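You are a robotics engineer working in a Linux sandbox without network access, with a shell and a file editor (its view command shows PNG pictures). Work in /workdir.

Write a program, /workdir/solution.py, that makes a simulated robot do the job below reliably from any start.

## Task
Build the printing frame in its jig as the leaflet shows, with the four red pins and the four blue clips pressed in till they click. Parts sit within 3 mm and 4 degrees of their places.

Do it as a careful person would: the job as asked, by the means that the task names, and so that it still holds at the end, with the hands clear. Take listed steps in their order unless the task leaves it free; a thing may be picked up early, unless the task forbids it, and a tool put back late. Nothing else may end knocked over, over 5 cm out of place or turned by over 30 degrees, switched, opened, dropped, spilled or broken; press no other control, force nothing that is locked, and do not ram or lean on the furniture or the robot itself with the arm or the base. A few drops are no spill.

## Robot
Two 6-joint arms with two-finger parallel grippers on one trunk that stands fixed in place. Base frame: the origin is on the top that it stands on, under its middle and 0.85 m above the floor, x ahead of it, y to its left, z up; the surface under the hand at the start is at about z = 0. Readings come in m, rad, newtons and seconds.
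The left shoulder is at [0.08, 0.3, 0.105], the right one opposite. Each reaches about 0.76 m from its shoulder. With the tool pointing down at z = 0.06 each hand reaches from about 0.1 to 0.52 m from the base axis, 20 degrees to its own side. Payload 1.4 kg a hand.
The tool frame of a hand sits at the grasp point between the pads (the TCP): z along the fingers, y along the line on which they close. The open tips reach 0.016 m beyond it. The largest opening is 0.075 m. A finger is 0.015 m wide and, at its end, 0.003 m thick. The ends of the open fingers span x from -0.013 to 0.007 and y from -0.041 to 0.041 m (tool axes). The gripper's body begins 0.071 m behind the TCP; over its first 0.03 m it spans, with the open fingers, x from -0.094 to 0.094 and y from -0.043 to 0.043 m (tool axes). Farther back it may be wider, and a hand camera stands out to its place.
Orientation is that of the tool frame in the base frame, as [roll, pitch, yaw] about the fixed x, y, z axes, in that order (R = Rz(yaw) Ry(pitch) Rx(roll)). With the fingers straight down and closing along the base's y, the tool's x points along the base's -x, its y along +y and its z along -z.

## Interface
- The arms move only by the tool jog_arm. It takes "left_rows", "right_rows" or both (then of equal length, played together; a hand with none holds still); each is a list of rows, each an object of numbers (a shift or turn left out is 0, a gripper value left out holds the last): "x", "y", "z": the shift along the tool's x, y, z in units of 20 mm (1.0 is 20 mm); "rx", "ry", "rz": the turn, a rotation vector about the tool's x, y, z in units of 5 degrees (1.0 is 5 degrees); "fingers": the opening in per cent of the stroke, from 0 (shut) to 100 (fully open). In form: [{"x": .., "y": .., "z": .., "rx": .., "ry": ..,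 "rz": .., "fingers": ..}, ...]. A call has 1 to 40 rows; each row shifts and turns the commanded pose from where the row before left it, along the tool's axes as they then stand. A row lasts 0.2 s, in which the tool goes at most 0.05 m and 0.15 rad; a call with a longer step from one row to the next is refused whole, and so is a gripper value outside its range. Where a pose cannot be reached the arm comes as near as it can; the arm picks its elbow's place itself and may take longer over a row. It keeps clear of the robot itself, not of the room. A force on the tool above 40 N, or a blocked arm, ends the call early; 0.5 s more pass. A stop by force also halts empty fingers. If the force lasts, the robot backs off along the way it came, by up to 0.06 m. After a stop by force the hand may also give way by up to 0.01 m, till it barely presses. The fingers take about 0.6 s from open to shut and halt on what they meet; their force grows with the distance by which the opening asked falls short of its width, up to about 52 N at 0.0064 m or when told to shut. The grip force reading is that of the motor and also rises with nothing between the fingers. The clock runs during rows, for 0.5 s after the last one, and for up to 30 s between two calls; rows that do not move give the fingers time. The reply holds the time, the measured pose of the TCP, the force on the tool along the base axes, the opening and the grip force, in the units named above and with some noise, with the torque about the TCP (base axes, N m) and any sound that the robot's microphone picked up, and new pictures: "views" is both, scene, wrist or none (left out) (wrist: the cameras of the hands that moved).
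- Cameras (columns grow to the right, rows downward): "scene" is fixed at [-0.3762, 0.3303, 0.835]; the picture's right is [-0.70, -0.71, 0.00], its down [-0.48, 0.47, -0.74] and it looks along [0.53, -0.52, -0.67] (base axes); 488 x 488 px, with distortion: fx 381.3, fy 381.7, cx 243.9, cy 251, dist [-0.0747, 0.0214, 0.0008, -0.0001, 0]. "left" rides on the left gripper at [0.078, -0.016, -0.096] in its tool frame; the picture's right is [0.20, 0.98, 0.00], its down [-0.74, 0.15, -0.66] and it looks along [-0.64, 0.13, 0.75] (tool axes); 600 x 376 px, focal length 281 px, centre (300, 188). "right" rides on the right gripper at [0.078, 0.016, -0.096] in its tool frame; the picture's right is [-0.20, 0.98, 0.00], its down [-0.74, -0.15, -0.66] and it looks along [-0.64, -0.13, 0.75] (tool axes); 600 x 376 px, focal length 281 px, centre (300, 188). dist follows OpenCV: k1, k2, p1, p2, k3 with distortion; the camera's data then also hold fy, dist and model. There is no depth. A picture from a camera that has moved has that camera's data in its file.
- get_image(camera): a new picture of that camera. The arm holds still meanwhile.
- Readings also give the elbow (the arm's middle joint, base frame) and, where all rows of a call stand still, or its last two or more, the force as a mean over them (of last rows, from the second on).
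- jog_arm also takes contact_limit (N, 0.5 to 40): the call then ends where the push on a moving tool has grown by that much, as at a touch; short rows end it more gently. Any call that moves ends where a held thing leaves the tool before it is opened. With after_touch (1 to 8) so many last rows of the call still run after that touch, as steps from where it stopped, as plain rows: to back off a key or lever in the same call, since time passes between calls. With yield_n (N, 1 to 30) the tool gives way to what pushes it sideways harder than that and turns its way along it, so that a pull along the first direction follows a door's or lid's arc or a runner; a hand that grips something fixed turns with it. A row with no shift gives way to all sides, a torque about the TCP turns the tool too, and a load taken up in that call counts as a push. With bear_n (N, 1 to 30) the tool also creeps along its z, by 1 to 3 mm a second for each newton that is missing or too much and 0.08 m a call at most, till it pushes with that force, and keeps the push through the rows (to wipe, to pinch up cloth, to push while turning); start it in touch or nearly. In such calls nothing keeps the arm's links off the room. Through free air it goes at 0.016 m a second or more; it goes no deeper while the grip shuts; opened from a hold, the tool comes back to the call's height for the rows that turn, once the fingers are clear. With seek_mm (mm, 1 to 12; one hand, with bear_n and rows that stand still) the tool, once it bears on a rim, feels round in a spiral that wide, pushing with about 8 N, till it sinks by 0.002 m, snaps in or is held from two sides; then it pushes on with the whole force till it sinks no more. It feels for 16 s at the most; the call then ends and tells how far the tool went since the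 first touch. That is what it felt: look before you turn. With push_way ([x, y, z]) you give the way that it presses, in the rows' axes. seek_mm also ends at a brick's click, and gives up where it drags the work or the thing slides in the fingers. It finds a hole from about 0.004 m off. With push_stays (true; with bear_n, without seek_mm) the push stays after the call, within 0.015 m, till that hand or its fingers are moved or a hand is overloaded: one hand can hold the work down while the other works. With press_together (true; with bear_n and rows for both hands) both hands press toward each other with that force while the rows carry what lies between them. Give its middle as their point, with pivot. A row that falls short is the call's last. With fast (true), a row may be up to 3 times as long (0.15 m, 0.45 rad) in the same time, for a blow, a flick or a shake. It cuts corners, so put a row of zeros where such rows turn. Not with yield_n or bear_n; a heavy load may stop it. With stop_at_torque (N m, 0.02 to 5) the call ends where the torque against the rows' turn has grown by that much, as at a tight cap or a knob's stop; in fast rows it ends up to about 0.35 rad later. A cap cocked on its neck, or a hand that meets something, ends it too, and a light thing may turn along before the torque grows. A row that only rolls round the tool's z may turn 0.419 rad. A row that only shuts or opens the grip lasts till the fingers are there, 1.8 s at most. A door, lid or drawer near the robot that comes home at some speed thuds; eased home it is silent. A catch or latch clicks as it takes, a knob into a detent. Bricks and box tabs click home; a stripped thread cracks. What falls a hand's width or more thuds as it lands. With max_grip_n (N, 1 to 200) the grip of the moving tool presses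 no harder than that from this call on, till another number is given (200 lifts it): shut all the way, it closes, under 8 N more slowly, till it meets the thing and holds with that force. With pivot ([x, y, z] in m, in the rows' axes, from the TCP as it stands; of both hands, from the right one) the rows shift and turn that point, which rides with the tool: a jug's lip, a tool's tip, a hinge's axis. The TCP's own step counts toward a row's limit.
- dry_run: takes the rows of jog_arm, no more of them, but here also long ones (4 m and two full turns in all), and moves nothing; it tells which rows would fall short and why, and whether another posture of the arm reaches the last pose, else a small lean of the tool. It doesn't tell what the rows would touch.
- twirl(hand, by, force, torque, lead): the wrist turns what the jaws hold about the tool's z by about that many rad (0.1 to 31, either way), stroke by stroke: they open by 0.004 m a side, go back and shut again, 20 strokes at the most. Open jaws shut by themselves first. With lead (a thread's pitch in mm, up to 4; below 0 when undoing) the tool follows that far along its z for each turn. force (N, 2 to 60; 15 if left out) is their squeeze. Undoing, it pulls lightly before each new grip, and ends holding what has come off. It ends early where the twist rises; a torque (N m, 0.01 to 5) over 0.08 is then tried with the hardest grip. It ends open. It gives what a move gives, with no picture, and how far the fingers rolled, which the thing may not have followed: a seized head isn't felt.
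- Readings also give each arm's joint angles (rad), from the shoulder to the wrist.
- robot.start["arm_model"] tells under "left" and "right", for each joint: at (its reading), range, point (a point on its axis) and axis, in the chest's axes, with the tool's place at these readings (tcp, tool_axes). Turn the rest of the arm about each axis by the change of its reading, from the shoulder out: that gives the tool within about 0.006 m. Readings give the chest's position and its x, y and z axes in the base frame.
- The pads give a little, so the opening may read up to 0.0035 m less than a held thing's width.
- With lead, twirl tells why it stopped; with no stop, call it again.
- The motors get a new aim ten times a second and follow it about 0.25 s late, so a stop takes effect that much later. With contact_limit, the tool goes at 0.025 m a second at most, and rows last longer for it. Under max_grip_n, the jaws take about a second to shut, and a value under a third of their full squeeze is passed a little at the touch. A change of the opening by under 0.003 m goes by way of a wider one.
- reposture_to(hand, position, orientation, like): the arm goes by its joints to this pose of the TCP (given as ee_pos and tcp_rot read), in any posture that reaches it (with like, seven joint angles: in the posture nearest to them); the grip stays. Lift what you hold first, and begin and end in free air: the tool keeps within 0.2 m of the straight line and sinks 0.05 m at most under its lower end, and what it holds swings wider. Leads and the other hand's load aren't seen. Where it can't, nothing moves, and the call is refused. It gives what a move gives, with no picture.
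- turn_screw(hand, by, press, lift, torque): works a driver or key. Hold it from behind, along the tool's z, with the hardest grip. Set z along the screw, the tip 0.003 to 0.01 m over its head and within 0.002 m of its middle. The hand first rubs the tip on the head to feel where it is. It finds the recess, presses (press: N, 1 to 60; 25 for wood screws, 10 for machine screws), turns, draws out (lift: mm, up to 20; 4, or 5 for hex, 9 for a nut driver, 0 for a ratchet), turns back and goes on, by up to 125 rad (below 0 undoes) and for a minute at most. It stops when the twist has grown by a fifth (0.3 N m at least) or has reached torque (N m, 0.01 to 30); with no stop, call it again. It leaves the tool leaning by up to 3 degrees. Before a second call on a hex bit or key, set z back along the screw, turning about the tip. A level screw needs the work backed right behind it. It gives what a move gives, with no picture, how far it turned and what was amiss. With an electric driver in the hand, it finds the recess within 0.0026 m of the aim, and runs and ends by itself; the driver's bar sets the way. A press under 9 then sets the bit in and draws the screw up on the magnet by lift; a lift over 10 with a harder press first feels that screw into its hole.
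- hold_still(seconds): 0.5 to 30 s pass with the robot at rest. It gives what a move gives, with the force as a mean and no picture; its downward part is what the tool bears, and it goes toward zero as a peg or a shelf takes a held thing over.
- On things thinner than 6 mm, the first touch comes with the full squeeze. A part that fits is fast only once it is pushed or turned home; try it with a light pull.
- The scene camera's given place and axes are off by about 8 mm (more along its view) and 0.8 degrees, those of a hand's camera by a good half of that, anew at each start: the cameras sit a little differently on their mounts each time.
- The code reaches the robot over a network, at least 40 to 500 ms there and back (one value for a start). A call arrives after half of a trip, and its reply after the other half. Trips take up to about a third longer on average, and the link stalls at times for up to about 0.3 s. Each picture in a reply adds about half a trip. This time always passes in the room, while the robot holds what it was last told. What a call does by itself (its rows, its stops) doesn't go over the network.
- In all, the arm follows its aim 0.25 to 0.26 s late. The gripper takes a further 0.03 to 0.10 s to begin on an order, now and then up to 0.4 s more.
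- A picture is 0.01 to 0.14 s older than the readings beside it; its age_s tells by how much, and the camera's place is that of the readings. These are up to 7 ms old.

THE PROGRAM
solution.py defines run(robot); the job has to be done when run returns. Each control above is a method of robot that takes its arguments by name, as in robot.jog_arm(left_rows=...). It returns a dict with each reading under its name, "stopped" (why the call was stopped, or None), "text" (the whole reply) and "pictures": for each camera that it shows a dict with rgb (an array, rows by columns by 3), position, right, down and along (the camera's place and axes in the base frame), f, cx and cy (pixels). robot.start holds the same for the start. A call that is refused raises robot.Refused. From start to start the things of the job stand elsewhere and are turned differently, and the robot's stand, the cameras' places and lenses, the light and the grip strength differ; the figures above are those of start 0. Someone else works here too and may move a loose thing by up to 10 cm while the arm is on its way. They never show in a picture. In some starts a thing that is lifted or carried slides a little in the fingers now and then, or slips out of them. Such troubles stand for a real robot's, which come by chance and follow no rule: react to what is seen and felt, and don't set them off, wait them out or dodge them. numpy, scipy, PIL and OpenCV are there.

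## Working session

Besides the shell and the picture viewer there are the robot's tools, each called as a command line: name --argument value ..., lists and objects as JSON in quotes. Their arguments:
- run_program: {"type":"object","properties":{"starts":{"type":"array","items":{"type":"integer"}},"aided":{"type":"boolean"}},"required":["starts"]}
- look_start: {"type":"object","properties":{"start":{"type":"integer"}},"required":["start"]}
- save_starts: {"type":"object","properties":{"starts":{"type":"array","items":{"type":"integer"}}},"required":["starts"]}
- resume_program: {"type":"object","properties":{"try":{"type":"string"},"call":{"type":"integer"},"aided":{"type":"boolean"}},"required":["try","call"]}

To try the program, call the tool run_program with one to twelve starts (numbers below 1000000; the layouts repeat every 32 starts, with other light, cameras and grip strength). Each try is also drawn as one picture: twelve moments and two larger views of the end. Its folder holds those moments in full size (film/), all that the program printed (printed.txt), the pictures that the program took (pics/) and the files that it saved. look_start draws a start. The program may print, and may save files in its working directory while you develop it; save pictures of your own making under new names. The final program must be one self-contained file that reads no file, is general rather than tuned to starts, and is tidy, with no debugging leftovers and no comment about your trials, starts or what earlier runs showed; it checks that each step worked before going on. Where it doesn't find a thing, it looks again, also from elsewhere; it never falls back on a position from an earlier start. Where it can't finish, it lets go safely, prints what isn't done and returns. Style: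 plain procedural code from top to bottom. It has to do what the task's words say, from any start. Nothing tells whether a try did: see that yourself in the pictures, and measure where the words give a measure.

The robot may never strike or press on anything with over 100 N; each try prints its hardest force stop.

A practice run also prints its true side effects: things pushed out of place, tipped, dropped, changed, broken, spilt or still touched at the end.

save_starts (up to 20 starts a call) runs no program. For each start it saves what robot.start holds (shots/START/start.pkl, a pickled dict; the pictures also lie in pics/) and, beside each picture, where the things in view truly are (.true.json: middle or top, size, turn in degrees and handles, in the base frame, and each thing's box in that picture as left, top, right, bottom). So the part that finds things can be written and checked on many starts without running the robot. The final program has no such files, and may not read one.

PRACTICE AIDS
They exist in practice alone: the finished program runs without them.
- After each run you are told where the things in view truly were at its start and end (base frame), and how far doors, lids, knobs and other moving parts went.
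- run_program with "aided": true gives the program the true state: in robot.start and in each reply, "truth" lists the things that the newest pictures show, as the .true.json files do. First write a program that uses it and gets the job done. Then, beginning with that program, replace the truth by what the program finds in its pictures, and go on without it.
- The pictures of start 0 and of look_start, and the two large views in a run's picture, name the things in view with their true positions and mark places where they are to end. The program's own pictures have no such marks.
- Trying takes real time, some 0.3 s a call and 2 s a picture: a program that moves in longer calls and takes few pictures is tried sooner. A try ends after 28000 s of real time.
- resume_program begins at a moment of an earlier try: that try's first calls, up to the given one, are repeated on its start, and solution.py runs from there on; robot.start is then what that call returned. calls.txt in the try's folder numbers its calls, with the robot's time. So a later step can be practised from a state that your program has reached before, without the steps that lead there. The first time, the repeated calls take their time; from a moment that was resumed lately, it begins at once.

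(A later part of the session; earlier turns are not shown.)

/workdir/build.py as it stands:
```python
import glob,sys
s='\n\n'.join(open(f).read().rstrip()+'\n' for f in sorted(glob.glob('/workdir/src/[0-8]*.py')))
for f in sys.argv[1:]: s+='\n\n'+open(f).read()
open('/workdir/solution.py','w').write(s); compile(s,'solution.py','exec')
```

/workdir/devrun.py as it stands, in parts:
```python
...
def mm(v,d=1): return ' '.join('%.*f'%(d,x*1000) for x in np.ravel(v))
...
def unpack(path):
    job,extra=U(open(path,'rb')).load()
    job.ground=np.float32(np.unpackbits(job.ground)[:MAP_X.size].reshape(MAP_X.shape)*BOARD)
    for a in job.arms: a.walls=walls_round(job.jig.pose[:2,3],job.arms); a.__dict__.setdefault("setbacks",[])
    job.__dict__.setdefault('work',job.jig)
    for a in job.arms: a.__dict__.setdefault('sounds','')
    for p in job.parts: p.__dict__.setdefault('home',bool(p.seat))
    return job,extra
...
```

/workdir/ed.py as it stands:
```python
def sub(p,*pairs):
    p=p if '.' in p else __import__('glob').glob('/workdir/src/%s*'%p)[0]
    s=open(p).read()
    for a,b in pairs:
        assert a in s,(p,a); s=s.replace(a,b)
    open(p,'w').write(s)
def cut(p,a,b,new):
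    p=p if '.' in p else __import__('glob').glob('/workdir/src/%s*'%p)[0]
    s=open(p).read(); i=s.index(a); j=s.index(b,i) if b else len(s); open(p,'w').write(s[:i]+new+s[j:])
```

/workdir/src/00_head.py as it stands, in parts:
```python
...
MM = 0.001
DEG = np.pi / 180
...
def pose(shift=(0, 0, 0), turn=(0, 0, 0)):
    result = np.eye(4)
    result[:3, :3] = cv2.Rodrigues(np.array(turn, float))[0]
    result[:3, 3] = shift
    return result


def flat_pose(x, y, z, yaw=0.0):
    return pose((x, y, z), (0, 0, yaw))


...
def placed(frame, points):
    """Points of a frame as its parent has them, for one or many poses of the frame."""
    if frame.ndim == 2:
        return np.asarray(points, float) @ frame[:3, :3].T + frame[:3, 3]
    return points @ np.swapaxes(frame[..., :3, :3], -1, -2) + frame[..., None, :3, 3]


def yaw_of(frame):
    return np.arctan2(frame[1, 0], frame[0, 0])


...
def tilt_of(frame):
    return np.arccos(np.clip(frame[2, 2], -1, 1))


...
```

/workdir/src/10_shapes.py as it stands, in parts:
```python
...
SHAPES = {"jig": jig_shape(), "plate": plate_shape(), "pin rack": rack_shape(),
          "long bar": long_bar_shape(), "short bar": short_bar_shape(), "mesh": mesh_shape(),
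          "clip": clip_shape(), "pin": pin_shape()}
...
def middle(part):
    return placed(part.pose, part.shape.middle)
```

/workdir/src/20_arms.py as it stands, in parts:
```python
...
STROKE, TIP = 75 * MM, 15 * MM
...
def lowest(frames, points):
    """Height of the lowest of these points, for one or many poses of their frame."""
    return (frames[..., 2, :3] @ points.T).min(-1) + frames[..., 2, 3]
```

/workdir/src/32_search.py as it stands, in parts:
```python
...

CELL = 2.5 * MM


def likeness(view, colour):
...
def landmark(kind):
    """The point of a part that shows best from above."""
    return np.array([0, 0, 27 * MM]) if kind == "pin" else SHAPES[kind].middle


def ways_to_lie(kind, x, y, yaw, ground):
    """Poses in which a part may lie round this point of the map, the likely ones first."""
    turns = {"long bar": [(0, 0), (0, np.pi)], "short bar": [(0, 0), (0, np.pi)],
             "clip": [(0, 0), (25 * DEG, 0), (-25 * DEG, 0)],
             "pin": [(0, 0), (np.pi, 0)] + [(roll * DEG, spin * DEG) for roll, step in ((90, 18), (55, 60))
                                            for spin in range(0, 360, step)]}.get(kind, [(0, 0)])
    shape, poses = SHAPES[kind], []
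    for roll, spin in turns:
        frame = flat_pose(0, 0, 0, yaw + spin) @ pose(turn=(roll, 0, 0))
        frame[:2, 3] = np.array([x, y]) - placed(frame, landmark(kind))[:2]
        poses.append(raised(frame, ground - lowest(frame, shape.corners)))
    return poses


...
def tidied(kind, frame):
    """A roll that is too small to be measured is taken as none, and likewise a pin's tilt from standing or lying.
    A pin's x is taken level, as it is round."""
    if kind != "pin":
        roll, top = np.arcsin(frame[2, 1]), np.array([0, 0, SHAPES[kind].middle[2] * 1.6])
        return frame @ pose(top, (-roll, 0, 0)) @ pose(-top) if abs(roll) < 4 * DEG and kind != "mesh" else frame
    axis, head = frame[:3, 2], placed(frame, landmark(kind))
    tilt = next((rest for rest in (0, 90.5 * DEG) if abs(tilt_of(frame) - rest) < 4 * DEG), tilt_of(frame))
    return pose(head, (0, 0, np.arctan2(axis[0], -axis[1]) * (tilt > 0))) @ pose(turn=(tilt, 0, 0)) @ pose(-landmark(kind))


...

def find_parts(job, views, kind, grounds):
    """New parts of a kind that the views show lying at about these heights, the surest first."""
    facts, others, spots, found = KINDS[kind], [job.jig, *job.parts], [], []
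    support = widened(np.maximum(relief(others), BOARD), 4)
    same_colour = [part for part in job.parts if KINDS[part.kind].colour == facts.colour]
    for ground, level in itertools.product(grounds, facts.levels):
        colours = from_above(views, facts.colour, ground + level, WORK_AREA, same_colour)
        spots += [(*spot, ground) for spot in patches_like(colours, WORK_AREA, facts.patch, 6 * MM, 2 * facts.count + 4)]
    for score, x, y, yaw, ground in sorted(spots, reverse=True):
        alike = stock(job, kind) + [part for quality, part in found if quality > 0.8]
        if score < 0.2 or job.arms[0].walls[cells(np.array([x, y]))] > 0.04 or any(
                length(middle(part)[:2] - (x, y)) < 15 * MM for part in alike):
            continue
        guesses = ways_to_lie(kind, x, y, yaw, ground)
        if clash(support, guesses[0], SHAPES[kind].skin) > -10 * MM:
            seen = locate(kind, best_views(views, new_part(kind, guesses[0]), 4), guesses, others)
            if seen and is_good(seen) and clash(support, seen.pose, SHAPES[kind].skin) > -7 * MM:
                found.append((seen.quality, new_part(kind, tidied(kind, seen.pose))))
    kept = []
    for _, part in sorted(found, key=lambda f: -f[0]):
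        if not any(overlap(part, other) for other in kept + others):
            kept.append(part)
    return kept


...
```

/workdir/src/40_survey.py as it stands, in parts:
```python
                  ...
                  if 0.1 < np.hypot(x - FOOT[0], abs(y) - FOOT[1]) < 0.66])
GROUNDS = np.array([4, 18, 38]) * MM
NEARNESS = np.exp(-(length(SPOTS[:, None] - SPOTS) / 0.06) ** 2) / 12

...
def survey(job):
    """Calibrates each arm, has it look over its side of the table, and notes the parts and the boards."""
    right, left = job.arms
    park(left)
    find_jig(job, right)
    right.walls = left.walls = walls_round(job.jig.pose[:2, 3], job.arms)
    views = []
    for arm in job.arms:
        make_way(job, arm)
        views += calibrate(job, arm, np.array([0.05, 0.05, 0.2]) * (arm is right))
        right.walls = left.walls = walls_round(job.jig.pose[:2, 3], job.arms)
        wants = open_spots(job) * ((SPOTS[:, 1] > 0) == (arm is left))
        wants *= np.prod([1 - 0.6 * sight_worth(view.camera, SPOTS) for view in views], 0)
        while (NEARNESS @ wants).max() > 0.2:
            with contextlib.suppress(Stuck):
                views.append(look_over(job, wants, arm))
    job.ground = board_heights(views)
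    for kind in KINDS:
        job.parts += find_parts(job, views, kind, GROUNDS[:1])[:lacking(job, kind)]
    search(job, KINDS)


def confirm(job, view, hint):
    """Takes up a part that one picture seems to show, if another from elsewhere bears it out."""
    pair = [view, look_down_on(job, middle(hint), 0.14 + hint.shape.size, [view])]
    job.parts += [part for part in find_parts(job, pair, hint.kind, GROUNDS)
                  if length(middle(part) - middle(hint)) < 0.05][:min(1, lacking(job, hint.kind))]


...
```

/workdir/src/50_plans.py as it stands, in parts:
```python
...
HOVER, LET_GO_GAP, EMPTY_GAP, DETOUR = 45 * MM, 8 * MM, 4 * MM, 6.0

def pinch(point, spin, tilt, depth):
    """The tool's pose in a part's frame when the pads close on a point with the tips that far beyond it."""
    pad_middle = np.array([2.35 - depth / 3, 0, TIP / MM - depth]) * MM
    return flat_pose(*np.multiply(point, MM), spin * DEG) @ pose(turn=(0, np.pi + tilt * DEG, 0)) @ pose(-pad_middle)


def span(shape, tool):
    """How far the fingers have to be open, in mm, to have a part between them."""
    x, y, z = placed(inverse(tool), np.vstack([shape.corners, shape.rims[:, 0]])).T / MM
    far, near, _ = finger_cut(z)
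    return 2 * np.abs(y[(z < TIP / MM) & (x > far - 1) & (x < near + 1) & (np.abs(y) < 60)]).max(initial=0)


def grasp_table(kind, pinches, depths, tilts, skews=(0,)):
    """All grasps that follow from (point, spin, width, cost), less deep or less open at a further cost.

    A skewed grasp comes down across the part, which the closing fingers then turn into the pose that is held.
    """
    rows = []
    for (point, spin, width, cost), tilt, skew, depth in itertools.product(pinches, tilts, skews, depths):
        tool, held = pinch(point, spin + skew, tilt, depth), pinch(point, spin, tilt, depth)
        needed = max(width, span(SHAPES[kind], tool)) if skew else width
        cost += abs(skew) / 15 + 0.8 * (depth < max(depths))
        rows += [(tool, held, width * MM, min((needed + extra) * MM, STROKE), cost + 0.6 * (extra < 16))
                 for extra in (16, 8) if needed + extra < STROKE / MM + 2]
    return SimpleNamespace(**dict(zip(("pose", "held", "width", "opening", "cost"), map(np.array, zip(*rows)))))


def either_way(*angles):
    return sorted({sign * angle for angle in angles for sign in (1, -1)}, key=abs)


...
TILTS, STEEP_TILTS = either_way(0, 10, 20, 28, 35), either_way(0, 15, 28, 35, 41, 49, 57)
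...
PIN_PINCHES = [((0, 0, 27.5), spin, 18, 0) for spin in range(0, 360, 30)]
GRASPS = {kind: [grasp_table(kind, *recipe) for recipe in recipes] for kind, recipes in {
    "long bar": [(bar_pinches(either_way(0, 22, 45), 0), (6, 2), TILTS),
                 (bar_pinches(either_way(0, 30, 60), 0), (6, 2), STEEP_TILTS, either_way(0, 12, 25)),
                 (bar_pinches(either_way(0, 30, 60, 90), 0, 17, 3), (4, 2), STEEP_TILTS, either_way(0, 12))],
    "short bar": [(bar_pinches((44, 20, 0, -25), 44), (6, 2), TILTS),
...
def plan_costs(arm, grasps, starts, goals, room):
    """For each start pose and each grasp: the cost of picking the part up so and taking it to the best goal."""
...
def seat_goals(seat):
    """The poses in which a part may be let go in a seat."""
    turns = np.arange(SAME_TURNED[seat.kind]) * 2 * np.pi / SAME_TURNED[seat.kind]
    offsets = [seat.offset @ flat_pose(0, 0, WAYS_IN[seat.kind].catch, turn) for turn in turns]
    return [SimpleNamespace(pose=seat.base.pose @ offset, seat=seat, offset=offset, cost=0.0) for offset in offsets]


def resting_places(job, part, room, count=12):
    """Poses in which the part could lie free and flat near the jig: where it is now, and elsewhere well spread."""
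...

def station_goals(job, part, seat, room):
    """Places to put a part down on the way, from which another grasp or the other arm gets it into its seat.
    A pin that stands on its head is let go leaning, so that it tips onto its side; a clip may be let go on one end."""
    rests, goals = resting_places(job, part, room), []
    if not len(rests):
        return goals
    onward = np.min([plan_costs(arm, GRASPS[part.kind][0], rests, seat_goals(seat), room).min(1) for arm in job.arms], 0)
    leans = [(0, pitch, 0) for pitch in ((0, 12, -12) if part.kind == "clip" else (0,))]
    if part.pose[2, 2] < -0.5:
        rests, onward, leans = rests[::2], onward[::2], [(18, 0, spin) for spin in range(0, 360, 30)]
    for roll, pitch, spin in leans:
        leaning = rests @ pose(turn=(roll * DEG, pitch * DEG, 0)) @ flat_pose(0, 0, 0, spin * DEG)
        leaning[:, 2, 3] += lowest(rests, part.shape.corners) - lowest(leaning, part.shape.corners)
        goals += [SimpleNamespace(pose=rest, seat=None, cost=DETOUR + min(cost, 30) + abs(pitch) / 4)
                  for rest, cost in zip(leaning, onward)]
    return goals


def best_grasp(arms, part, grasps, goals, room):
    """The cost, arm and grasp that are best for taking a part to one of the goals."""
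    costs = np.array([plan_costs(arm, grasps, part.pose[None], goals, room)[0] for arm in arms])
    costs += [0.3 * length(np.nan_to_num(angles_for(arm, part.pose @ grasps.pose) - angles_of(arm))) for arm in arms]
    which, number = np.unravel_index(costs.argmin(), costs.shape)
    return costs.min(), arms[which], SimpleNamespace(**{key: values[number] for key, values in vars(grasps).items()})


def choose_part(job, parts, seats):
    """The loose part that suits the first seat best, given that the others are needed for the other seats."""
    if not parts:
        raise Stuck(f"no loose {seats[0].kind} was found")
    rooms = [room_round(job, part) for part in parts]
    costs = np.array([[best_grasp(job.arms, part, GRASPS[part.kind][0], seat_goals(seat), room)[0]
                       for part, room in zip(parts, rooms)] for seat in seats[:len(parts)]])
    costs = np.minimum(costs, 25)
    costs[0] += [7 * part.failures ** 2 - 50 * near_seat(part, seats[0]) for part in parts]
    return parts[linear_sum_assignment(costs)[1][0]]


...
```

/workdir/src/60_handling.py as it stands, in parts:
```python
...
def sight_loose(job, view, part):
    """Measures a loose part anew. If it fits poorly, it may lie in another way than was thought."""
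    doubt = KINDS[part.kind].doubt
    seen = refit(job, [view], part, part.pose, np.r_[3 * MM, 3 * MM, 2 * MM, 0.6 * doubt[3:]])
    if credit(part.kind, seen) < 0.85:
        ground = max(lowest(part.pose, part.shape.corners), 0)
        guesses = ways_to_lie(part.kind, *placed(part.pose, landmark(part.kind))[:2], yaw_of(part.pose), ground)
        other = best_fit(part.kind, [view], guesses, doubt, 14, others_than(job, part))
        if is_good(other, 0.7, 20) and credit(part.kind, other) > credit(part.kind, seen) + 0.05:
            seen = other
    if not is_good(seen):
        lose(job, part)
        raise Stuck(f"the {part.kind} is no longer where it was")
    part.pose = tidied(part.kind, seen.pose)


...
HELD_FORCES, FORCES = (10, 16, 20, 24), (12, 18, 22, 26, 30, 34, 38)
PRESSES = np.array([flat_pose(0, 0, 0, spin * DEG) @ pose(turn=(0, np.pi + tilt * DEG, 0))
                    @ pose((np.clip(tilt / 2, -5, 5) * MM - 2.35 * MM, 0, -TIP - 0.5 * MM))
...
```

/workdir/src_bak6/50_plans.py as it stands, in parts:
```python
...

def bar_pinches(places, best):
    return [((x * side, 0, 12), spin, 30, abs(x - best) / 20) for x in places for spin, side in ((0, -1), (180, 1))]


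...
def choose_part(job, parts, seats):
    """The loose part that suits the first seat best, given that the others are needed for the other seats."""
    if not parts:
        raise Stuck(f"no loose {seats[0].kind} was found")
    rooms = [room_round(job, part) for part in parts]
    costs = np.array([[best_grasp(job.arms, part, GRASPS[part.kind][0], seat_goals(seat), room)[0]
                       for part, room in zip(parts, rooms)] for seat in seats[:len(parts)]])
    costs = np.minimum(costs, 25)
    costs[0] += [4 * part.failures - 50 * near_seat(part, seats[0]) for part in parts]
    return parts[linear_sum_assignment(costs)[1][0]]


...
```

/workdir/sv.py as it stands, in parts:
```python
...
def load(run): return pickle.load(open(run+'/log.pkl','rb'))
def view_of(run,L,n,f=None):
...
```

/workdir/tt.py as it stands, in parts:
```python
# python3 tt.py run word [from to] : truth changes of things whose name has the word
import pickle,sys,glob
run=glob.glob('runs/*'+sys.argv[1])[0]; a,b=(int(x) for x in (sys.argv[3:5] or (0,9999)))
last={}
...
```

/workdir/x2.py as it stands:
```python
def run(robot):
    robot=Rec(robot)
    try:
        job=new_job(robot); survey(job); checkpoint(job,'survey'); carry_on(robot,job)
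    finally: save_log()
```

```bash
cd /workdir; for s in 228 232 233 234 235 236 238 239; do echo "== $s"; grep -h "DROPPED\|DRAW\|STUCK\|plan .* bar\|CHECK" runs/035_start$s/trace.txt | grep -v "let fall\|left the tool" | awk '!($3=="plan" && p=="plan"){print} {p=$3}' | cut -c1-100 | head -48; done 2>&1 | grep -v "CHECKPOINT [a-km-z]\|CHECKPOINT long" | head -230
```

```text
== 228
52 279s plan long bar 215 -458 23 tilt 0 right cost 1.1 skew 0 tooltilt 0 open 46 1
66 341s DROPPED long bar 310 -391 97
67 343s CHECKPOINT lost
69 360s plan long bar 295 -400 43 tilt 10 right cost 1.5 skew 0 tooltilt 10 open 46 1
74 382s STUCK the long bar has slipped out of the fingers
77 385s CHECKPOINT lost
79 400s plan long bar 293 -399 44 tilt 8 right cost 4.4 skew 0 tooltilt 2 open 46 1
90 437s DROPPED long bar 394 -215 92
91 438s CHECKPOINT lost
96 472s plan long bar 418 -209 33 tilt 10 right cost 1.9 skew 0 tooltilt 8 open 46 1
110 510s plan long bar 401 -575 23 tilt 0 right cost 1.9 skew 0 tooltilt 10 open 46 1
121 534s CHECKPOINT lost
125 549s plan long bar 401 -577 23 tilt 0 right cost 3.2 skew 0 tooltilt 10 open 46 1
133 578s DROPPED long bar 234 -148 87
134 579s CHECKPOINT lost
141 623s plan long bar 231 -147 36 tilt 19 right cost 2.3 skew 0 tooltilt 21 open 46 1
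151 644s DROPPED long bar 227 -146 90
152 645s CHECKPOINT lost
157 676s plan short bar 418 -415 19 tilt 0 right cost 1.9 skew 0 tooltilt 0 open 46 1
164 695s DROPPED short bar 367 -393 91
165 696s CHECKPOINT lost
167 707s plan short bar 415 -404 19 tilt 0 right cost 3.3 skew 0 tooltilt 10 open 46 1
176 737s DROPPED short bar 277 -264 89
177 738s CHECKPOINT lost
182 771s plan short bar 322 -267 35 tilt 4 right cost 3.6 skew 0 tooltilt 14 open 46 1
194 800s plan short bar 419 -350 19 tilt 0 right cost 3.0 skew 0 tooltilt 10 open 46 1
203 819s DROPPED short bar 374 -248 90
204 820s CHECKPOINT lost
222 955s plan short bar 462 -239 32 tilt 21 right cost 6.7 skew 0 tooltilt 23 open 46 1
229 980s DROPPED short bar 277 -36 96
230 981s CHECKPOINT lost
232 996s plan short bar 332 -49 47 tilt 4 right cost 1.2 skew 0 tooltilt 4 open 46 1
255 1068s DROPPED pin 367 -110 105
256 1069s CHECKPOINT lost
288 1198s CHECKPOINT lost
288 1198s STUCK the pin is no longer where it was
308 1275s DROPPED pin 246 50 106
309 1276s CHECKPOINT lost
460 1736s CHECKPOINT lost
== 232
51 297s plan long bar 209 -363 23 tilt 0 right cost 1.5 skew 0 tooltilt 0 open 46 1
60 357s DROPPED long bar 390 -186 115
61 359s CHECKPOINT lost
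68 419s plan long bar 392 -231 41 tilt 28 right cost 3.5 skew 0 tooltilt 27 open 46 1
77 451s DROPPED long bar 403 -221 106
78 452s CHECKPOINT lost
81 473s plan long bar 406 -229 37 tilt 11 right cost 2.6 skew 0 tooltilt 6 open 46 1
99 517s plan long bar 261 -364 23 tilt 0 right cost 1.3 skew 0 tooltilt 0 open 46 1
110 549s DROPPED long bar 265 -119 91
111 550s CHECKPOINT lost
113 563s plan long bar 272 -131 39 tilt 7 right cost 1.9 skew 0 tooltilt 7 open 46 1
123 588s DROPPED long bar 241 -69 88
124 589s CHECKPOINT lost
126 605s plan long bar 242 -78 38 tilt 2 left cost 1.5 skew 0 tooltilt 2 open 46 1
155 674s DRAW from short bar 328 -311 18
164 707s DRAWN short bar to 329 -292 19
167 722s plan short bar 514 -250 17 tilt 0 right cost 1.5 skew 0 tooltilt 0 open 46 1
174 744s DROPPED short bar 444 -233 102
175 746s CHECKPOINT lost
177 760s plan short bar 492 -235 18 tilt 0 right cost 2.1 skew 0 tooltilt 0 open 46 1
187 796s DROPPED short bar 285 -170 93
188 797s CHECKPOINT lost
190 811s plan short bar 336 -169 35 tilt 5 right cost 3.3 skew 0 tooltilt 15 open 46 1
214 878s plan short bar 328 -309 18 tilt 1 right cost 1.6 skew 0 tooltilt 1 open 46 1
222 898s DROPPED short bar 333 -265 88
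223 900s CHECKPOINT lost
225 913s plan short bar 321 -310 19 tilt 0 right cost 2.3 skew 0 tooltilt 0 open 46 1
236 943s DROPPED short bar 286 48 97
237 944s CHECKPOINT lost
242 976s plan short bar 336 33 49 tilt 26 left cost 1.7 skew 0 tooltilt 26 open 46 1
257 1023s DRAW from pin 515 91 15
261 1040s DRAWN pin to 498 102 17
284 1121s DROPPED pin 408 -143 110
285 1122s CHECKPOINT lost
291 1149s STUCK no way to grasp the pin was found
340 1299s DROPPED pin 236 201 103
341 1300s CHECKPOINT lost
398 1509s DROPPED pin 400 69 100
399 1510s CHECKPOINT lost
435 1655s STUCK the left arm did not get there (out of its range)
461 1779s STUCK no way to grasp the pin was found
== 233
47 282s DRAW from long bar 205 -358 24
53 329s DRAWN long bar to 205 -378 24
56 346s plan long bar 132 -388 16 tilt 0 right cost 4.8 skew 0 tooltilt 20 open 46 1
64 369s DROPPED long bar 195 -468 109
65 371s CHECKPOINT lost
148 879s plan long bar 207 -359 24 tilt 1 right cost 1.3 skew 0 tooltilt 1 open 46 1
155 904s DROPPED long bar 227 -352 100
156 906s CHECKPOINT lost
239 1420s plan long bar 222 -352 23 tilt 0 right cost 1.7 skew 0 tooltilt 0 open 46 1
319 1841s STUCK the right arm has no place to look from
329 1905s STUCK no loose long bar was found
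404 2340s STUCK no loose long bar was found
404 2340s STUCK no loose long bar was found
== 234
49 284s DRAW from long bar 169 -378 23
58 345s DRAWN long bar to 170 -409 22
61 362s plan long bar 170 -377 24 tilt 8 right cost 2.8 skew 0 tooltilt 8 open 46 1
69 389s DROPPED long bar 384 -377 158
70 391s CHECKPOINT lost
72 405s plan long bar 375 -388 36 tilt 6 right cost 1.3 skew 0 tooltilt 4 open 46 1
82 435s DROPPED long bar 414 -273 99
83 437s CHECKPOINT lost
85 453s STUCK no way to grasp the long bar was found
85 453s plan long bar 257 -359 23 tilt 0 right cost 2.2 skew 0 tooltilt 0 open 46 1
109 525s plan long bar 402 -293 23 tilt 0 right cost 20.5 skew 12 tooltilt 15 open 50 112
117 554s DROPPED long bar 276 -200 103
118 556s CHECKPOINT lost
152 824s plan long bar 427 -405 19 tilt 2 right cost 7.7 skew 0 tooltilt 2 open 46 115
153 846s CHECKPOINT lost
153 846s STUCK the long bar is no longer where it was
237 1478s STUCK no loose long bar was found
321 2022s STUCK no loose long bar was found
321 2022s STUCK no loose long bar was found
== 235
54 296s DRAW from long bar 120 -457 15
64 347s DRAWN long bar to 110 -475 15
67 365s plan long bar 197 -455 23 tilt 0 right cost 1.1 skew 0 tooltilt 0 open 46 1
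74 384s DROPPED long bar 225 -441 92
75 385s CHECKPOINT lost
77 402s plan long bar 218 -441 24 tilt 0 right cost 1.4 skew 0 tooltilt 0 open 46 1
87 435s DROPPED long bar 376 -236 94
88 437s CHECKPOINT lost
90 450s plan long bar 368 -251 39 tilt 14 right cost 2.4 skew 0 tooltilt 14 open 46 1
104 485s plan long bar 121 -457 16 tilt 0 right cost 2.8 skew 0 tooltilt 20 open 46 1
114 519s DROPPED long bar 228 -155 96
115 520s CHECKPOINT lost
118 538s plan long bar 234 -138 40 tilt 0 right cost 0.7 skew 0 tooltilt 0 open 46 1
128 562s DROPPED long bar 212 -145 87
129 564s CHECKPOINT lost
135 606s plan long bar 213 -150 40 tilt 16 right cost 3.1 skew 0 tooltilt 27 open 46 1
149 636s plan short bar 470 -425 19 tilt 0 right cost 0.9 skew 0 tooltilt 0 open 46 1
158 662s DROPPED short bar 264 -265 94
159 664s CHECKPOINT lost
164 698s plan short bar 312 -267 35 tilt 4 right cost 2.9 skew 0 tooltilt 16 open 46 1
170 714s DROPPED short bar 268 -267 88
171 716s CHECKPOINT lost
176 752s plan short bar 312 -267 35 tilt 5 right cost 5.5 skew 0 tooltilt 15 open 46 1
186 779s plan short bar 400 -347 18 tilt 0 right cost 0.9 skew 0 tooltilt 0 open 46 1
194 800s DROPPED short bar 282 -63 94
195 802s CHECKPOINT lost
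197 818s plan short bar 330 -84 46 tilt 21 right cost 3.7 skew 0 tooltilt 18 open 46 1
209 853s DROPPED short bar 286 -90 94
210 854s CHECKPOINT lost
212 868s plan short bar 330 -90 46 tilt 17 right cost 4.1 skew 0 tooltilt 25 open 46 1
228 914s DRAW from pin 208 91 17
232 929s DRAWN pin to 187 92 17
244 991s CHECKPOINT lost
244 991s STUCK the pin is no longer where it was
318 1253s DROPPED pin 302 -189 133
319 1254s CHECKPOINT lost
410 1544s DROPPED pin 227 212 106
411 1545s CHECKPOINT lost
451 1664s DROPPED mesh 294 -46 93
== 236
57 342s plan long bar 214 -468 24 tilt 0 right cost 1.0 skew 0 tooltilt 0 open 46 1
67 408s DROPPED long bar 402 -161 87
68 410s CHECKPOINT lost
73 438s plan long bar 400 -169 41 tilt 0 right cost 3.2 skew 0 tooltilt 10 open 46 1
81 463s DROPPED long bar 399 -169 88
82 465s CHECKPOINT lost
87 496s plan long bar 398 -170 41 tilt 0 right cost 4.4 skew 0 tooltilt 28 open 46 1
101 528s plan long bar 265 -466 24 tilt 0 right cost 1.0 skew 0 tooltilt 0 open 46 1
110 557s DROPPED long bar 247 -171 88
111 558s CHECKPOINT lost
113 573s plan long bar 248 -176 38 tilt 3 right cost 3.3 skew 0 tooltilt 23 open 46 1
121 598s DROPPED long bar 244 -162 88
122 599s CHECKPOINT lost
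124 612s plan long bar 249 -173 37 tilt 2 left cost 3.9 skew 0 tooltilt 22 open 46 1
166 724s plan short bar 416 -422 18 tilt 0 right cost 0.8 skew 0 tooltilt 0 open 46 1
176 758s DROPPED short bar 334 -333 95
177 759s CHECKPOINT lost
182 797s plan short bar 389 -350 44 tilt 0 right cost 3.4 skew 0 tooltilt 10 open 46 1
189 821s DROPPED short bar 323 -316 90
190 822s CHECKPOINT lost
275 1357s plan short bar 416 -358 18 tilt 0 right cost 10.8 skew 0 tooltilt 0 open 46 214
384 1966s STUCK no loose short bar was found
463 2466s STUCK no loose short bar was found
463 2466s STUCK no loose short bar was found
== 238
53 295s DRAW from long bar 262 -562 23
61 342s DRAWN long bar to 252 -544 23
64 356s plan long bar 208 -607 24 tilt 0 right cost 1.2 skew 0 tooltilt 0 open 46 1
74 382s DROPPED long bar 365 -419 88
75 383s CHECKPOINT lost
77 398s plan long bar 353 -420 42 tilt 3 right cost 1.4 skew 0 tooltilt 3 open 46 1
84 424s DROPPED long bar 354 -416 93
85 425s CHECKPOINT lost
113 603s plan long bar 349 -402 27 tilt 43 right cost 13.7 skew 12 tooltilt 43 open 42 133
115 623s CHECKPOINT lost
115 623s STUCK the long bar is no longer where it was
117 638s plan long bar 351 -402 39 tilt 45 right cost 5.2 skew 0 tooltilt 44 open 38 1
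137 688s plan long bar 262 -560 24 tilt 0 right cost 1.3 skew 0 tooltilt 0 open 46 1
147 716s DROPPED long bar 284 -356 103
148 717s CHECKPOINT lost
150 734s plan long bar 288 -369 43 tilt 1 right cost 1.3 skew 0 tooltilt 1 open 46 1
158 757s DROPPED long bar 287 -369 88
159 758s CHECKPOINT lost
161 772s plan long bar 290 -370 43 tilt 1 right cost 2.8 skew 0 tooltilt 9 open 46 1
171 808s DRAW from short bar 451 -717 14
171 808s STUCK no way to press the short bar was found
171 808s plan short bar 461 -391 16 tilt 4 right cost 3.2 skew 0 tooltilt 16 open 46 1
181 834s DROPPED short bar 279 -366 87
182 836s CHECKPOINT lost
187 869s plan short bar 329 -368 39 tilt 0 right cost 4.1 skew 0 tooltilt 20 open 46 1
196 887s DROPPED short bar 280 -361 87
197 888s CHECKPOINT lost
202 920s plan short bar 325 -365 39 tilt 0 right cost 7.4 skew 0 tooltilt 10 open 46 1
212 948s plan short bar 451 -717 14 tilt 9 right cost 8.2 skew 0 tooltilt 34 open 46 1
226 982s DROPPED short bar 291 -158 98
227 983s CHECKPOINT lost
229 998s plan short bar 343 -155 43 tilt 11 right cost 1.3 skew 0 tooltilt 1 open 46 1
237 1020s DROPPED short bar 271 -136 92
238 1021s CHECKPOINT lost
317 1501s STUCK no loose short bar was found
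391 1923s STUCK no loose short bar was found
391 1923s STUCK no loose short bar was found
== 239
51 316s plan long bar 94 -554 17 tilt 0 right cost 0.8 skew 0 tooltilt 0 open 46 1
60 367s DROPPED long bar 156 -541 89
61 368s CHECKPOINT lost
63 385s plan long bar 143 -544 28 tilt 8 right cost 1.8 skew 0 tooltilt 8 open 46 1
71 420s DROPPED long bar 353 -302 92
72 421s CHECKPOINT lost
74 436s plan long bar 339 -304 37 tilt 26 right cost 3.6 skew 0 tooltilt 26 open 46 1
88 477s plan long bar 214 -506 24 tilt 0 right cost 1.2 skew 0 tooltilt 0 open 46 1
96 509s DROPPED long bar 271 -235 111
97 510s CHECKPOINT lost
```

```bash
cd /workdir && for s in 233 234 236 238 239; do echo "== $s"; python3 tt.py 035_start$s bar | tail -3 | cut -c1-260; done; python3 - <<'E'
import pickle
L=[e for e in pickle.load(open('/workdir/runs/035_start233/log.pkl','rb')) if e[0]=='call' and e[4].get('truth')]
for t in L[-1][4]['truth']:
    if 'bar' in t['name']: print(t)
E
```

```text
== 233
255 long 396 -53 43 yaw 90.0 tilt 1 foot 25
257 long 397 -51 36 yaw 90.0 tilt 1 foot 18
258 long 397 -51 32 yaw 90.0 tilt 0 foot 16
== 234
115 long 400 -314 51 yaw -10.0 tilt 2 foot 30
116 long 384 -230 89 yaw -1.0 tilt 2 foot 69
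117 long 376 -214 22 yaw -1.0 tilt 45 foot 0 ; short 415 -253 20 yaw 180.0 tilt 0 foot 8
== 236
303 short 311 -264 28 yaw 0.0 tilt 0 foot 16 ; long 227 -149 32 yaw -90.0 tilt 0 foot 16 ; short 363 -314 27 yaw -9.0 tilt 79 foot 7
304 short 363 -315 27 yaw -7.0 tilt 84 foot 7
305 short 364 -313 27 yaw -7.0 tilt 90 foot 6
== 238
235 short 342 -155 76 yaw 176.0 tilt 11 foot 46
236 short 338 -151 90 yaw 176.0 tilt 9 foot 62
237 short 325 -84 17 yaw 180.0 tilt 156 foot 0
== 239
357 short 264 -317 46 yaw 0.0 tilt 4 foot 27
358 short 264 -318 45 yaw -1.0 tilt 4 foot 27
359 short 261 -315 28 yaw -1.0 tilt 0 foot 16 ; long 176 -199 32 yaw -90.0 tilt 0 foot 16
{'name': 'long frame bar', 'centre': [0.397, -0.051, 0.032], 'size': [0.26, 0.03, 0.032], 'yaw': 90.0, 'tilt': 0, 'foot_top_z': [0.016, 0.048]}
{'name': 'short frame bar', 'centre': [0.495, -0.228, 0.02], 'size': [0.2, 0.03, 0.024], 'yaw': 177.0, 'tilt': 0, 'foot_top_z': [0.008, 0.032]}
{'name': 'long frame bar', 'centre': [0.126, -0.432, 0.015], 'size': [0.26, 0.03, 0.032], 'yaw': 88.0, 'tilt': 90, 'foot_top_z': [0.0, 0.031]}
{'name': 'short frame bar', 'centre': [0.359, -0.312, 0.02], 'size': [0.2, 0.03, 0.024], 'yaw': 176.0, 'tilt': 0, 'foot_top_z': [0.008, 0.032]}
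```

```bash
cd /workdir && for x in "232 155 167" "233 47 56" "234 49 61" "235 54 67" "238 53 64"; do set -- $x; echo "== $1"; python3 tt.py 035_start$1 bar $2 $3 | cut -c1-220; done; python3 - <<'E'
import pickle
for e in pickle.load(open('/workdir/runs/035_start233/log.pkl','rb')):
    if e[0]=='call' and 48<=e[1]<=53: r=e[4]; print(e[1],r['t'],r['right_ee_pos'],r['right_force'],r['left_ee_pos'])
E
grep -A12 "DRAW from" runs/035_start233/trace.txt | cut -c1-150; grep -h "DRAW" runs/035*/trace.txt | grep -v bar; grep -A8 "DRAWN pin\|DRAWN clip" runs/035_start23[25]/trace.txt runs/035_start228/trace.txt | grep "fit [pc]" | cut -c1-150
```

```text
== 232
155 long 396 -50 32 yaw 90.0 tilt 0 foot 16 ; short 515 -246 20 yaw 10.0 tilt 0 foot 8 ; long 227 -50 32 yaw -90.0 tilt 0 foot 16 ; short 330 -308 20 yaw 85.0 tilt 0 foot 8
164 short 330 -307 20 yaw 85.0 tilt 0 foot 8
== 233
47 long 211 -360 24 yaw -90.0 tilt 0 foot 8 ; short 495 -228 20 yaw 177.0 tilt 0 foot 8 ; long 139 -389 16 yaw 92.0 tilt 0 foot 0 ; short 359 -312 20 yaw 176.0 tilt 0 foot 8
== 234
49 long 175 -379 23 yaw -104.0 tilt 9 foot 0 ; short 415 -255 20 yaw -180.0 tilt 0 foot 8 ; long 263 -360 24 yaw 90.0 tilt 0 foot 8 ; short 415 -319 20 yaw 0.0 tilt 0 foot 8
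58 long 174 -379 23 yaw -104.0 tilt 9 foot 0
== 235
54 long 211 -460 24 yaw -90.0 tilt 0 foot 8 ; short 415 -355 20 yaw -180.0 tilt 0 foot 8 ; long 134 -461 16 yaw -93.0 tilt 0 foot 0 ; short 484 -433 20 yaw 3.0 tilt 0 foot 8
== 238
53 long 208 -605 24 yaw -87.0 tilt 0 foot 8 ; short 461 -391 17 yaw -91.0 tilt 4 foot -2 ; long 263 -560 24 yaw 90.0 tilt 0 foot 8 ; short 451 -715 17 yaw 168.0 tilt 10 foot -1
48 312.8 [0.1478, -0.6357, 0.225] [0.1, 0.9, -0.1] [0.1495, 0.6198, 0.2208]
49 313.9 [0.1485, -0.6355, 0.2253] [-0.4, -2.0, 1.6] [0.1493, 0.6197, 0.2207]
50 319.4 [0.2103, -0.3656, 0.0935] [0.8, -1.9, 2.1] [0.1487, 0.6194, 0.2207]
51 322.9 [0.21, -0.3646, 0.0564] [-0.4, 0.3, 1.4] [0.1484, 0.6193, 0.2206]
52 326.6 [0.2077, -0.3681, 0.0481] [-1.1, 6.5, 7.9] [0.1479, 0.6191, 0.2204]
53 329.4 [0.2024, -0.3729, 0.0912] [-0.6, -0.7, -2.0] [0.1477, 0.619, 0.2204]
47 282s DRAW from long bar 205 -358 24
47 282s press right tilt 12
48 313s   drive l 31 err 7.3 -1.3 -0.6 | 0.2 1.5 0.2 dq -3 -3 8 23 -2 1 bias 1 4 -2 -2 -2 -2 way +-++++
50 319s   drive r 22 err 0.0 0.4 0.3 | -0.1 -0.3 0.3 dq 3 -5 4 -4 -3 6 bias -1 -1 4 -2 1 -2 way +-+--+
50 319s   fit long bar pic 50 q0.83/106 -0.8 -0.0 -0.2 | 0.3 -0.1 -0.0
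51 323s   drive r 6 err -0.4 -0.0 0.0 | -0.1 -0.2 -0.4 dq 1 -3 1 -3 -1 -6 bias -1 -0 3 -1 2 -0 way +++-+-
52 327s   drive r 13 err 8.5 10.3 -11.2 | -3.6 3.0 0.2 dq 5 -16 -24 34 82 9 bias -1 -0 3 -1 2 -0 way -+--+-
53 329s   drive r 9 err -4.2 -6.8 2.7 | 2.2 -1.6 -0.9 dq 3 4 5 -1 -47 -13 bias -1 -0 3 -1 2 -0 way +--++-
53 329s DRAWN long bar to 205 -378 24
54 334s   drive r 15 err 1.0 -1.5 0.8 | 0.0 0.2 -0.1 dq -3 -4 7 0 1 -5 bias -0 1 2 -1 1 2 way -+-++-
55 340s   drive r 23 err -0.6 0.0 -0.7 | 0.1 0.1 0.2 dq -2 4 -6 4 0 2 bias 0 -0 3 -3 1 1 way +--+-+
56 346s   drive r 22 err -0.6 -0.7 0.8 | -0.1 0.1 -0.1 dq 2 5 -1 -3 1 0 bias -0 -1 3 -2 1 1 way --+-+-
56 346s   fit jig pic 54 q0.00/0 0.0 0.0 0.0 | 0.0 0.0 0.0
257 1023s DRAW from pin 515 91 15
261 1040s DRAWN pin to 498 102 17
679 2550s DRAW from clip 533 -486 9
683 2567s DRAWN clip to 518 -511 9
228 914s DRAW from pin 208 91 17
232 929s DRAWN pin to 187 92 17
runs/035_start232/trace.txt-264 1051s   fit pin pic 262 263 264 q0.39/82 6.4 -2.2 -18.7 | 0.8 -5.1 0.1
runs/035_start232/trace.txt-687 2584s   fit clip pic 685 686 687 q0.37/223 9.4 10.0 1.5 | 2.0 1.1 3.6
runs/035_start235/trace.txt-238 960s   fit pin pic 236 237 238 q0.14/23 0.8 8.0 10.0 | -2.7 -4.8 0.2
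```

```bash
cd /workdir && cp src_bak6/*.py src/ && cat > /tmp/e.py <<'E'
import sys; sys.path.insert(0,'/workdir')
from ed import *
cut('50','def grasp_table(','def either_way','''def grasp_table(kind, pinches, depths, tilts, skews=(0,), rolls=(0,)):
    """All grasps that follow from (point, spin, width, cost), less deep or less open at a further cost.

    A skewed grasp comes down across the part, which the closing fingers then turn into the pose that is held.
    A rolled one is for a part that lies on its side or back.
    """
    rows = []
    for (point, spin, width, cost), tilt, skew, roll, depth in itertools.product(pinches, tilts, skews, rolls, depths):
        at_point = pose(np.multiply(point, MM), (roll * DEG, 0, 0))
        tool, held = at_point @ pinch(spin + skew, tilt, depth), at_point @ pinch(spin, tilt, depth)
        needed = max(width, span(SHAPES[kind], tool)) if skew else width
        cost += abs(skew) / 15 + 0.8 * depths.index(depth)
        rows += [(tool, held, width * MM, min((needed + extra) * MM, STROKE), cost + 0.6 * (extra < 16))
                 for extra in (16, 8) if needed + extra < STROKE / MM + 2]
    return SimpleNamespace(**dict(zip(("pose", "held", "width", "opening", "cost"), map(np.array, zip(*rows)))))


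''')
sub('50',
('''def pinch(point, spin, tilt, depth):
    """The tool's pose in a part's frame when the pads close on a point with the tips that far beyond it."""''',
'''def pinch(spin, tilt, depth):
    """The tool's pose from a point on which the pads close with the tips that far beyond it."""'''),
("flat_pose(*np.multiply(point, MM), spin * DEG) @ pose(turn=(0, np.pi + tilt","flat_pose(0, 0, 0, spin * DEG) @ pose(turn=(0, np.pi + tilt"),
("""def bar_pinches(places, best):
    return [((x * side, 0, 12), spin, 30, abs(x - best) / 20) for x in places for spin, side in ((0, -1), (180, 1))]
""","""def bar_pinches(places, best=0, height=12, width=30, cost=0):
    return [((x * side, 0, height), spin, width, cost + abs(x - best) / 20)
            for x in places for spin, side in ((0, -1), (180, 1))]
"""),
("""GRASPS = {kind""","""ODD_BAR_GRASPS = [(bar_pinches(either_way(0, 30, 60)), (6, 2), STEEP_TILTS, either_way(0, 12, 25)),
                  (bar_pinches(either_way(0, 30, 60, 90), height=17, cost=3), (4, 2, -1), STEEP_TILTS, either_way(0, 12)),
                  (bar_pinches(either_way(0, 50), width=24), (2, -4), TILTS, [0], either_way(90)),
                  (bar_pinches(either_way(0, 50)), (2, -3), TILTS, [0], [180])]
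GRASPS = {kind"""),
("""[(bar_pinches(either_way(0, 22, 45), 0), (6, 2), TILTS),
                 (bar_pinches(either_way(0, 30, 60), 0), (6, 2), STEEP_TILTS, either_way(0, 12, 25))],
""","""[(bar_pinches(either_way(0, 22, 45)), (6, 2), TILTS), *ODD_BAR_GRASPS],
"""),
("""(6, 2), TILTS),
                  (bar_pinches(either_way(0, 30, 60), 0), (6, 2), STEEP_TILTS, either_way(0, 12, 25))],
""","""(6, 2), TILTS), *ODD_BAR_GRASPS],
"""),
("[4 * part.failures - 50","[7 * part.failures ** 2 - 50"),
)
cut('50','def station_goals(','def best_grasp','''def leans_for(part):
    """The leans (roll, pitch, spin, cost) in which a part may be let go at a station. A pin that stands on its head
    and a bar that has rolled over are let go so that they tip a quarter turn; a clip may be let go on one end."""
    if part.kind == "pin" and part.pose[2, 2] < -0.5:
        return [(18, 0, spin, 0) for spin in range(0, 360, 30)]
    if "bar" in part.kind and tilt_of(part.pose) > 40 * DEG:
        return [(roll, 0, 0, (roll / 45) ** 2) for roll in either_way(0, 35, 120)]
    return [(0, pitch, 0, abs(pitch) / 4) for pitch in either_way(0, 12 * (part.kind == "clip"))]


def station_goals(job, part, seat, room):
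    """Places to put a part down on the way, from which another grasp or the other arm gets it into its seat."""
    leans, goals = leans_for(part), []
    rests = resting_places(job, part, room)[::1 + (len(leans) > 5)]
    if not len(rests):
        return goals
    onward = np.min([plan_costs(arm, GRASPS[part.kind][0], rests, seat_goals(seat), room).min(1) for arm in job.arms], 0)
    for roll, pitch, spin, lean_cost in leans:
        leaning = rests @ pose(turn=(roll * DEG, pitch * DEG, 0)) @ flat_pose(0, 0, 0, spin * DEG)
        leaning[:, 2, 3] += lowest(rests, part.shape.corners) - lowest(leaning, part.shape.corners)
        goals += [SimpleNamespace(pose=rest, seat=None, cost=DETOUR + min(cost, 30) + lean_cost)
                  for rest, cost in zip(leaning, onward)]
    return goals


''')
sub('32',
('''def ways_to_lie(kind, x, y, yaw, ground):
    """Poses in which a part may lie round this point of the map, the likely ones first."""
    turns = {"long bar": [(0, 0), (0, np.pi)], "short bar": [(0, 0), (0, np.pi)],
''','''def ways_to_lie(kind, x, y, yaw, ground, tumbled):
    """Poses in which a part may lie round this point of the map, the likely ones first.
    A bar is taken to be upright unless it may have tumbled."""
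    bar_turns = [(roll * DEG, spin) for roll in (0, 90, -90, 45, -45, 180, 140, -140)[:1 + 7 * tumbled] for spin in (0, np.pi)]
    turns = {"long bar": bar_turns, "short bar": bar_turns,
'''),
("roll, top = np.arcsin(frame[2, 1]), np","roll, top = np.arctan2(*frame[2, 1:3]), np"),
("guesses = ways_to_lie(kind, x, y, yaw, ground)","guesses = ways_to_lie(kind, x, y, yaw, ground, tumbled=job.ground is not None and len(grounds) > 1)"),
)
sub('60',
("""        guesses = ways_to_lie(part.kind, *placed(part.pose, landmark(part.kind))[:2], yaw_of(part.pose), ground)
""","""        x, y, _ = placed(part.pose, landmark(part.kind))
        guesses = ways_to_lie(part.kind, x, y, yaw_of(part.pose), ground, tumbled=tilt_of(part.pose) > 25 * DEG)
"""))
sub('32',("tumbled=job.ground is not None and len(grounds) > 1","tumbled=job.last_loss is not None"))
E
python3 /tmp/e.py; python3 build.py devrun.py x2.py; cat sv.py; grep -l "def view\|def mkview\|def load" *.py; python3 tt.py 035_start239 short | tail -30 | grep -v "tilt [0-9] " | cut -c1-200; grep "DROPPED\|CHECK" runs/035_start239/trace.txt | tail -5
```

```text
# python3 sv.py run pic[,pic..] [scale] : overlays of the fits made in these pictures
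from dbg import *
def load(run): return pickle.load(open(run+'/log.pkl','rb'))
def view_of(run,L,n,f=None):
    e=[e for e in L if e[0]=='view' and e[1]==n][0]; d=e[3]
    fs=sorted(glob.glob(run+'/pics/*.png'),key=lambda f:int(f.split('/')[-1].split('_')[0])); ns=[x[1] for x in L if x[0]=='call' and x[3].get('views')=='wrist']
    p=fs[ns.index(n)-len(ns)]
    v=SimpleNamespace(rgb=cv2.imread(p)[...,::-1].copy(),keyed={},slack=1.5,name=e[2],side=1 if e[2]=='left' else -1,n=n,**d)
    v.hand=[walls_of(q) for q in finger_parts(v.gap)+[box_corners(HAND_BODY[0])]]
    developed(v)
    if f: v.tool,v.camera=f['tool'],f['camera']
    return v
def oth(f): return [new_part(k,p) for k,p in f['others']]
def overlay(run,L,n,s=2,which='pose'):
    v=view_of(run,L,n); im=cv2.resize(u8(v),None,fx=s,fy=s,interpolation=cv2.INTER_CUBIC)
    for e in L:
        if e[0]=='fit' and e[1]==n:
            f=e[3]; v.tool,v.camera=f['tool'],f['camera']; p,nn,k,_=edges_of_pieces(v,SHAPES[f['kind']],f[which],oth(f))
            if not len(p): continue
            px,_=project(v,placed(f[which],p)); m,t,_=find_edges(v,px,nn,k,2)
            for a,mm,tt in zip(px,m,t):
                c=(0,255,0) if tt>.5 and abs(mm)<.9 else (255,0,255) if tt>.5 else (255,255,0)
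                cv2.circle(im,tuple(((a+.5)*s*16-8).astype(int)),18,c,-1,cv2.LINE_AA,4)
    cv2.putText(im,run[5:]+' '+str(n),(5,20),0,.6,(255,255,255)); return im
if __name__=='__main__':
    ims=[]; s=1.5; which='pose'; a=sys.argv[1:]
    if a[0][0]=='-': s=float(a[0][1:]); a=a[1:]
    if a[0]=='guess': which='guess'; a=a[1:]
    for run,ns in zip(a[::2],a[1::2]):
        run=glob.glob('runs/*'+run)[0]; L=load(run); ims+=[overlay(run,L,int(n),s,which) for n in ns.split(',')]
    sheet(ims,W=int(min(len(ims),max(1,1800//int(600*s)))*600*s))
dbg.py
sfm.py
solution.py
sv.py
312 short 438 -350 30 yaw -8.0 tilt 21 foot -4
313 short 438 -351 29 yaw -8.0 tilt 19 foot -5
321 short 436 -340 58 yaw -8.0 tilt 19 foot 23
326 short 439 -342 57 yaw -8.0 tilt 19 foot 23
328 short 438 -352 29 yaw -9.0 tilt 19 foot -5
334 short 439 -351 28 yaw -9.0 tilt 19 foot -5
335 short 437 -343 57 yaw -10.0 tilt 19 foot 23
136 679s DROPPED short bar 234 -322 92
137 680s CHECKPOINT lost
228 1255s DROPPED short bar 408 -349 130
229 1256s CHECKPOINT lost
361 1919s CHECKPOINT short bar
```

```bash
cd /workdir && cat > /tmp/e.py <<'E'
import sys; sys.path.insert(0,'/workdir')
from ed import *
sub('32',
('''def find_parts(job, views, kind, grounds):
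    """New parts of a kind that the views show lying at about these heights, the surest first."""''',
'''def find_parts(job, views, kind, fallen):
    """New parts of a kind that the views show, the surest first. Fallen ones may have tumbled, or lie on other things."""'''),
("itertools.product(grounds, facts.levels)","itertools.product(GROUNDS if fallen else GROUNDS[:1], facts.levels)"),
("tumbled=job.last_loss is not None","tumbled=fallen"),
("CELL = 2.5 * MM\n","CELL = 2.5 * MM\nGROUNDS = np.array([4, 18, 38]) * MM\n"))
sub('40',("GROUNDS = np.array([4, 18, 38]) * MM\n",""),("kind, GROUNDS[:1])","kind, fallen=False)"),("hint.kind, GROUNDS)","hint.kind, fallen=True)"),("kind, GROUNDS)","kind, fallen=True)"))
E
python3 /tmp/e.py; python3 build.py devrun.py x2.py; head -20 dbg.py; cat > t44.py <<'E'
from sv import *
import time
for r,ck,kind,k in [a.split(',') for a in sys.argv[1:]]:
    run=glob.glob('runs/035_start'+r)[0]; L=load(run); job,_=unpack(run+'/ck_%s.pkl'%ck)
    ns=[e[1] for e in L if e[0]=='view' and e[1]>int(ck)][:int(k)]
    T=[t for e in L if e[0]=='call' and e[1]==ns[0] for t in e[4]['truth'] if kind in t['name'] and 'bar' in t['name']]
    print('==',r,[(t['centre'],t['yaw'],t['tilt']) for t in T])
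    V=[view_of(run,L,n) for n in ns]
    for vs in [[v] for v in V]+[V[:2],V[1:3]]:
        t=time.time(); Q=[]
        f0=locate
        def locate(*a):
            s=f0(*a); Q.append(s and round(s.quality,2)); return s
        find_parts.__globals__['locate']=locate
        ps=find_parts(job,vs,kind+' bar',True)
        locate=find_parts.__globals__['locate']=f0
        print([v.n for v in vs],'%.0fs'%(time.time()-t),Q,[(mm(middle(p),0),round(yaw_of(p.pose)/DEG),round(np.arctan2(*p.pose[2,1:3])/DEG)) for p in ps],flush=True)
E
(python3 t44.py 233,65,long,3 234,118,long,3 238,85,long,3 > o1.txt 2>&1 &  python3 t44.py 236,190,short,3 238,238,short,3 239,137,short,3 > o2.txt 2>&1; wait); cat o1.txt o2.txt
```

```text
import glob,pickle,sys,cv2,numpy as np
np.set_printoptions(precision=4,suppress=True,linewidth=170)
for _f in sorted(glob.glob('/workdir/src/[0-8]*.py')): exec(compile(open(_f).read(),_f,'exec'))
def u8(v): return np.ascontiguousarray(np.clip(v.rgb[...,::-1],0,255).astype(np.uint8))
def draw(view,items,others=(),s=3,crop=True,pad=25):
    im=cv2.resize(u8(view),None,fx=s,fy=s,interpolation=cv2.INTER_CUBIC); A=[]
    for shape,T in items:
        p,n,k,_=edges_of_pieces(view,shape,T,others)
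        if not len(p): continue
        px,_=project(view,placed(T,p)); m,t,_=find_edges(view,px,n,k,2); A.append(px)
        for a,mm,tt in zip(px,m,t):
            c=(0,255,0) if tt>.5 and abs(mm)<.9 else (255,0,255) if tt>.5 else (255,255,0)
            cv2.circle(im,tuple(((a+.5)*s*16-8).astype(int)),20,c,-1,cv2.LINE_AA,4)
    if crop and A:
        A=np.vstack(A); lo=np.maximum(A.min(0)-pad,0).astype(int)*s; hi=(A.max(0)+pad).astype(int)*s; im=im[lo[1]:hi[1],lo[0]:hi[0]]
    return im
def sheet(ims,out='/workdir/v/a.png',W=1800):
    rows=[[]];w=0
    for i in ims:
        i=i[:,:W]
Traceback (most recent call last):
  File "/workdir/t44.py", line 4, in <module>
    run=glob.glob('runs/035_start'+r)[0]; L=load(run); job,_=unpack(run+'/ck_%s.pkl'%ck)
                                                             ^^^^^^
NameError: name 'unpack' is not defined
Traceback (most recent call last):
  File "/workdir/t44.py", line 4, in <module>
    run=glob.glob('runs/035_start'+r)[0]; L=load(run); job,_=unpack(run+'/ck_%s.pkl'%ck)
                                                             ^^^^^^
NameError: name 'unpack' is not defined
```

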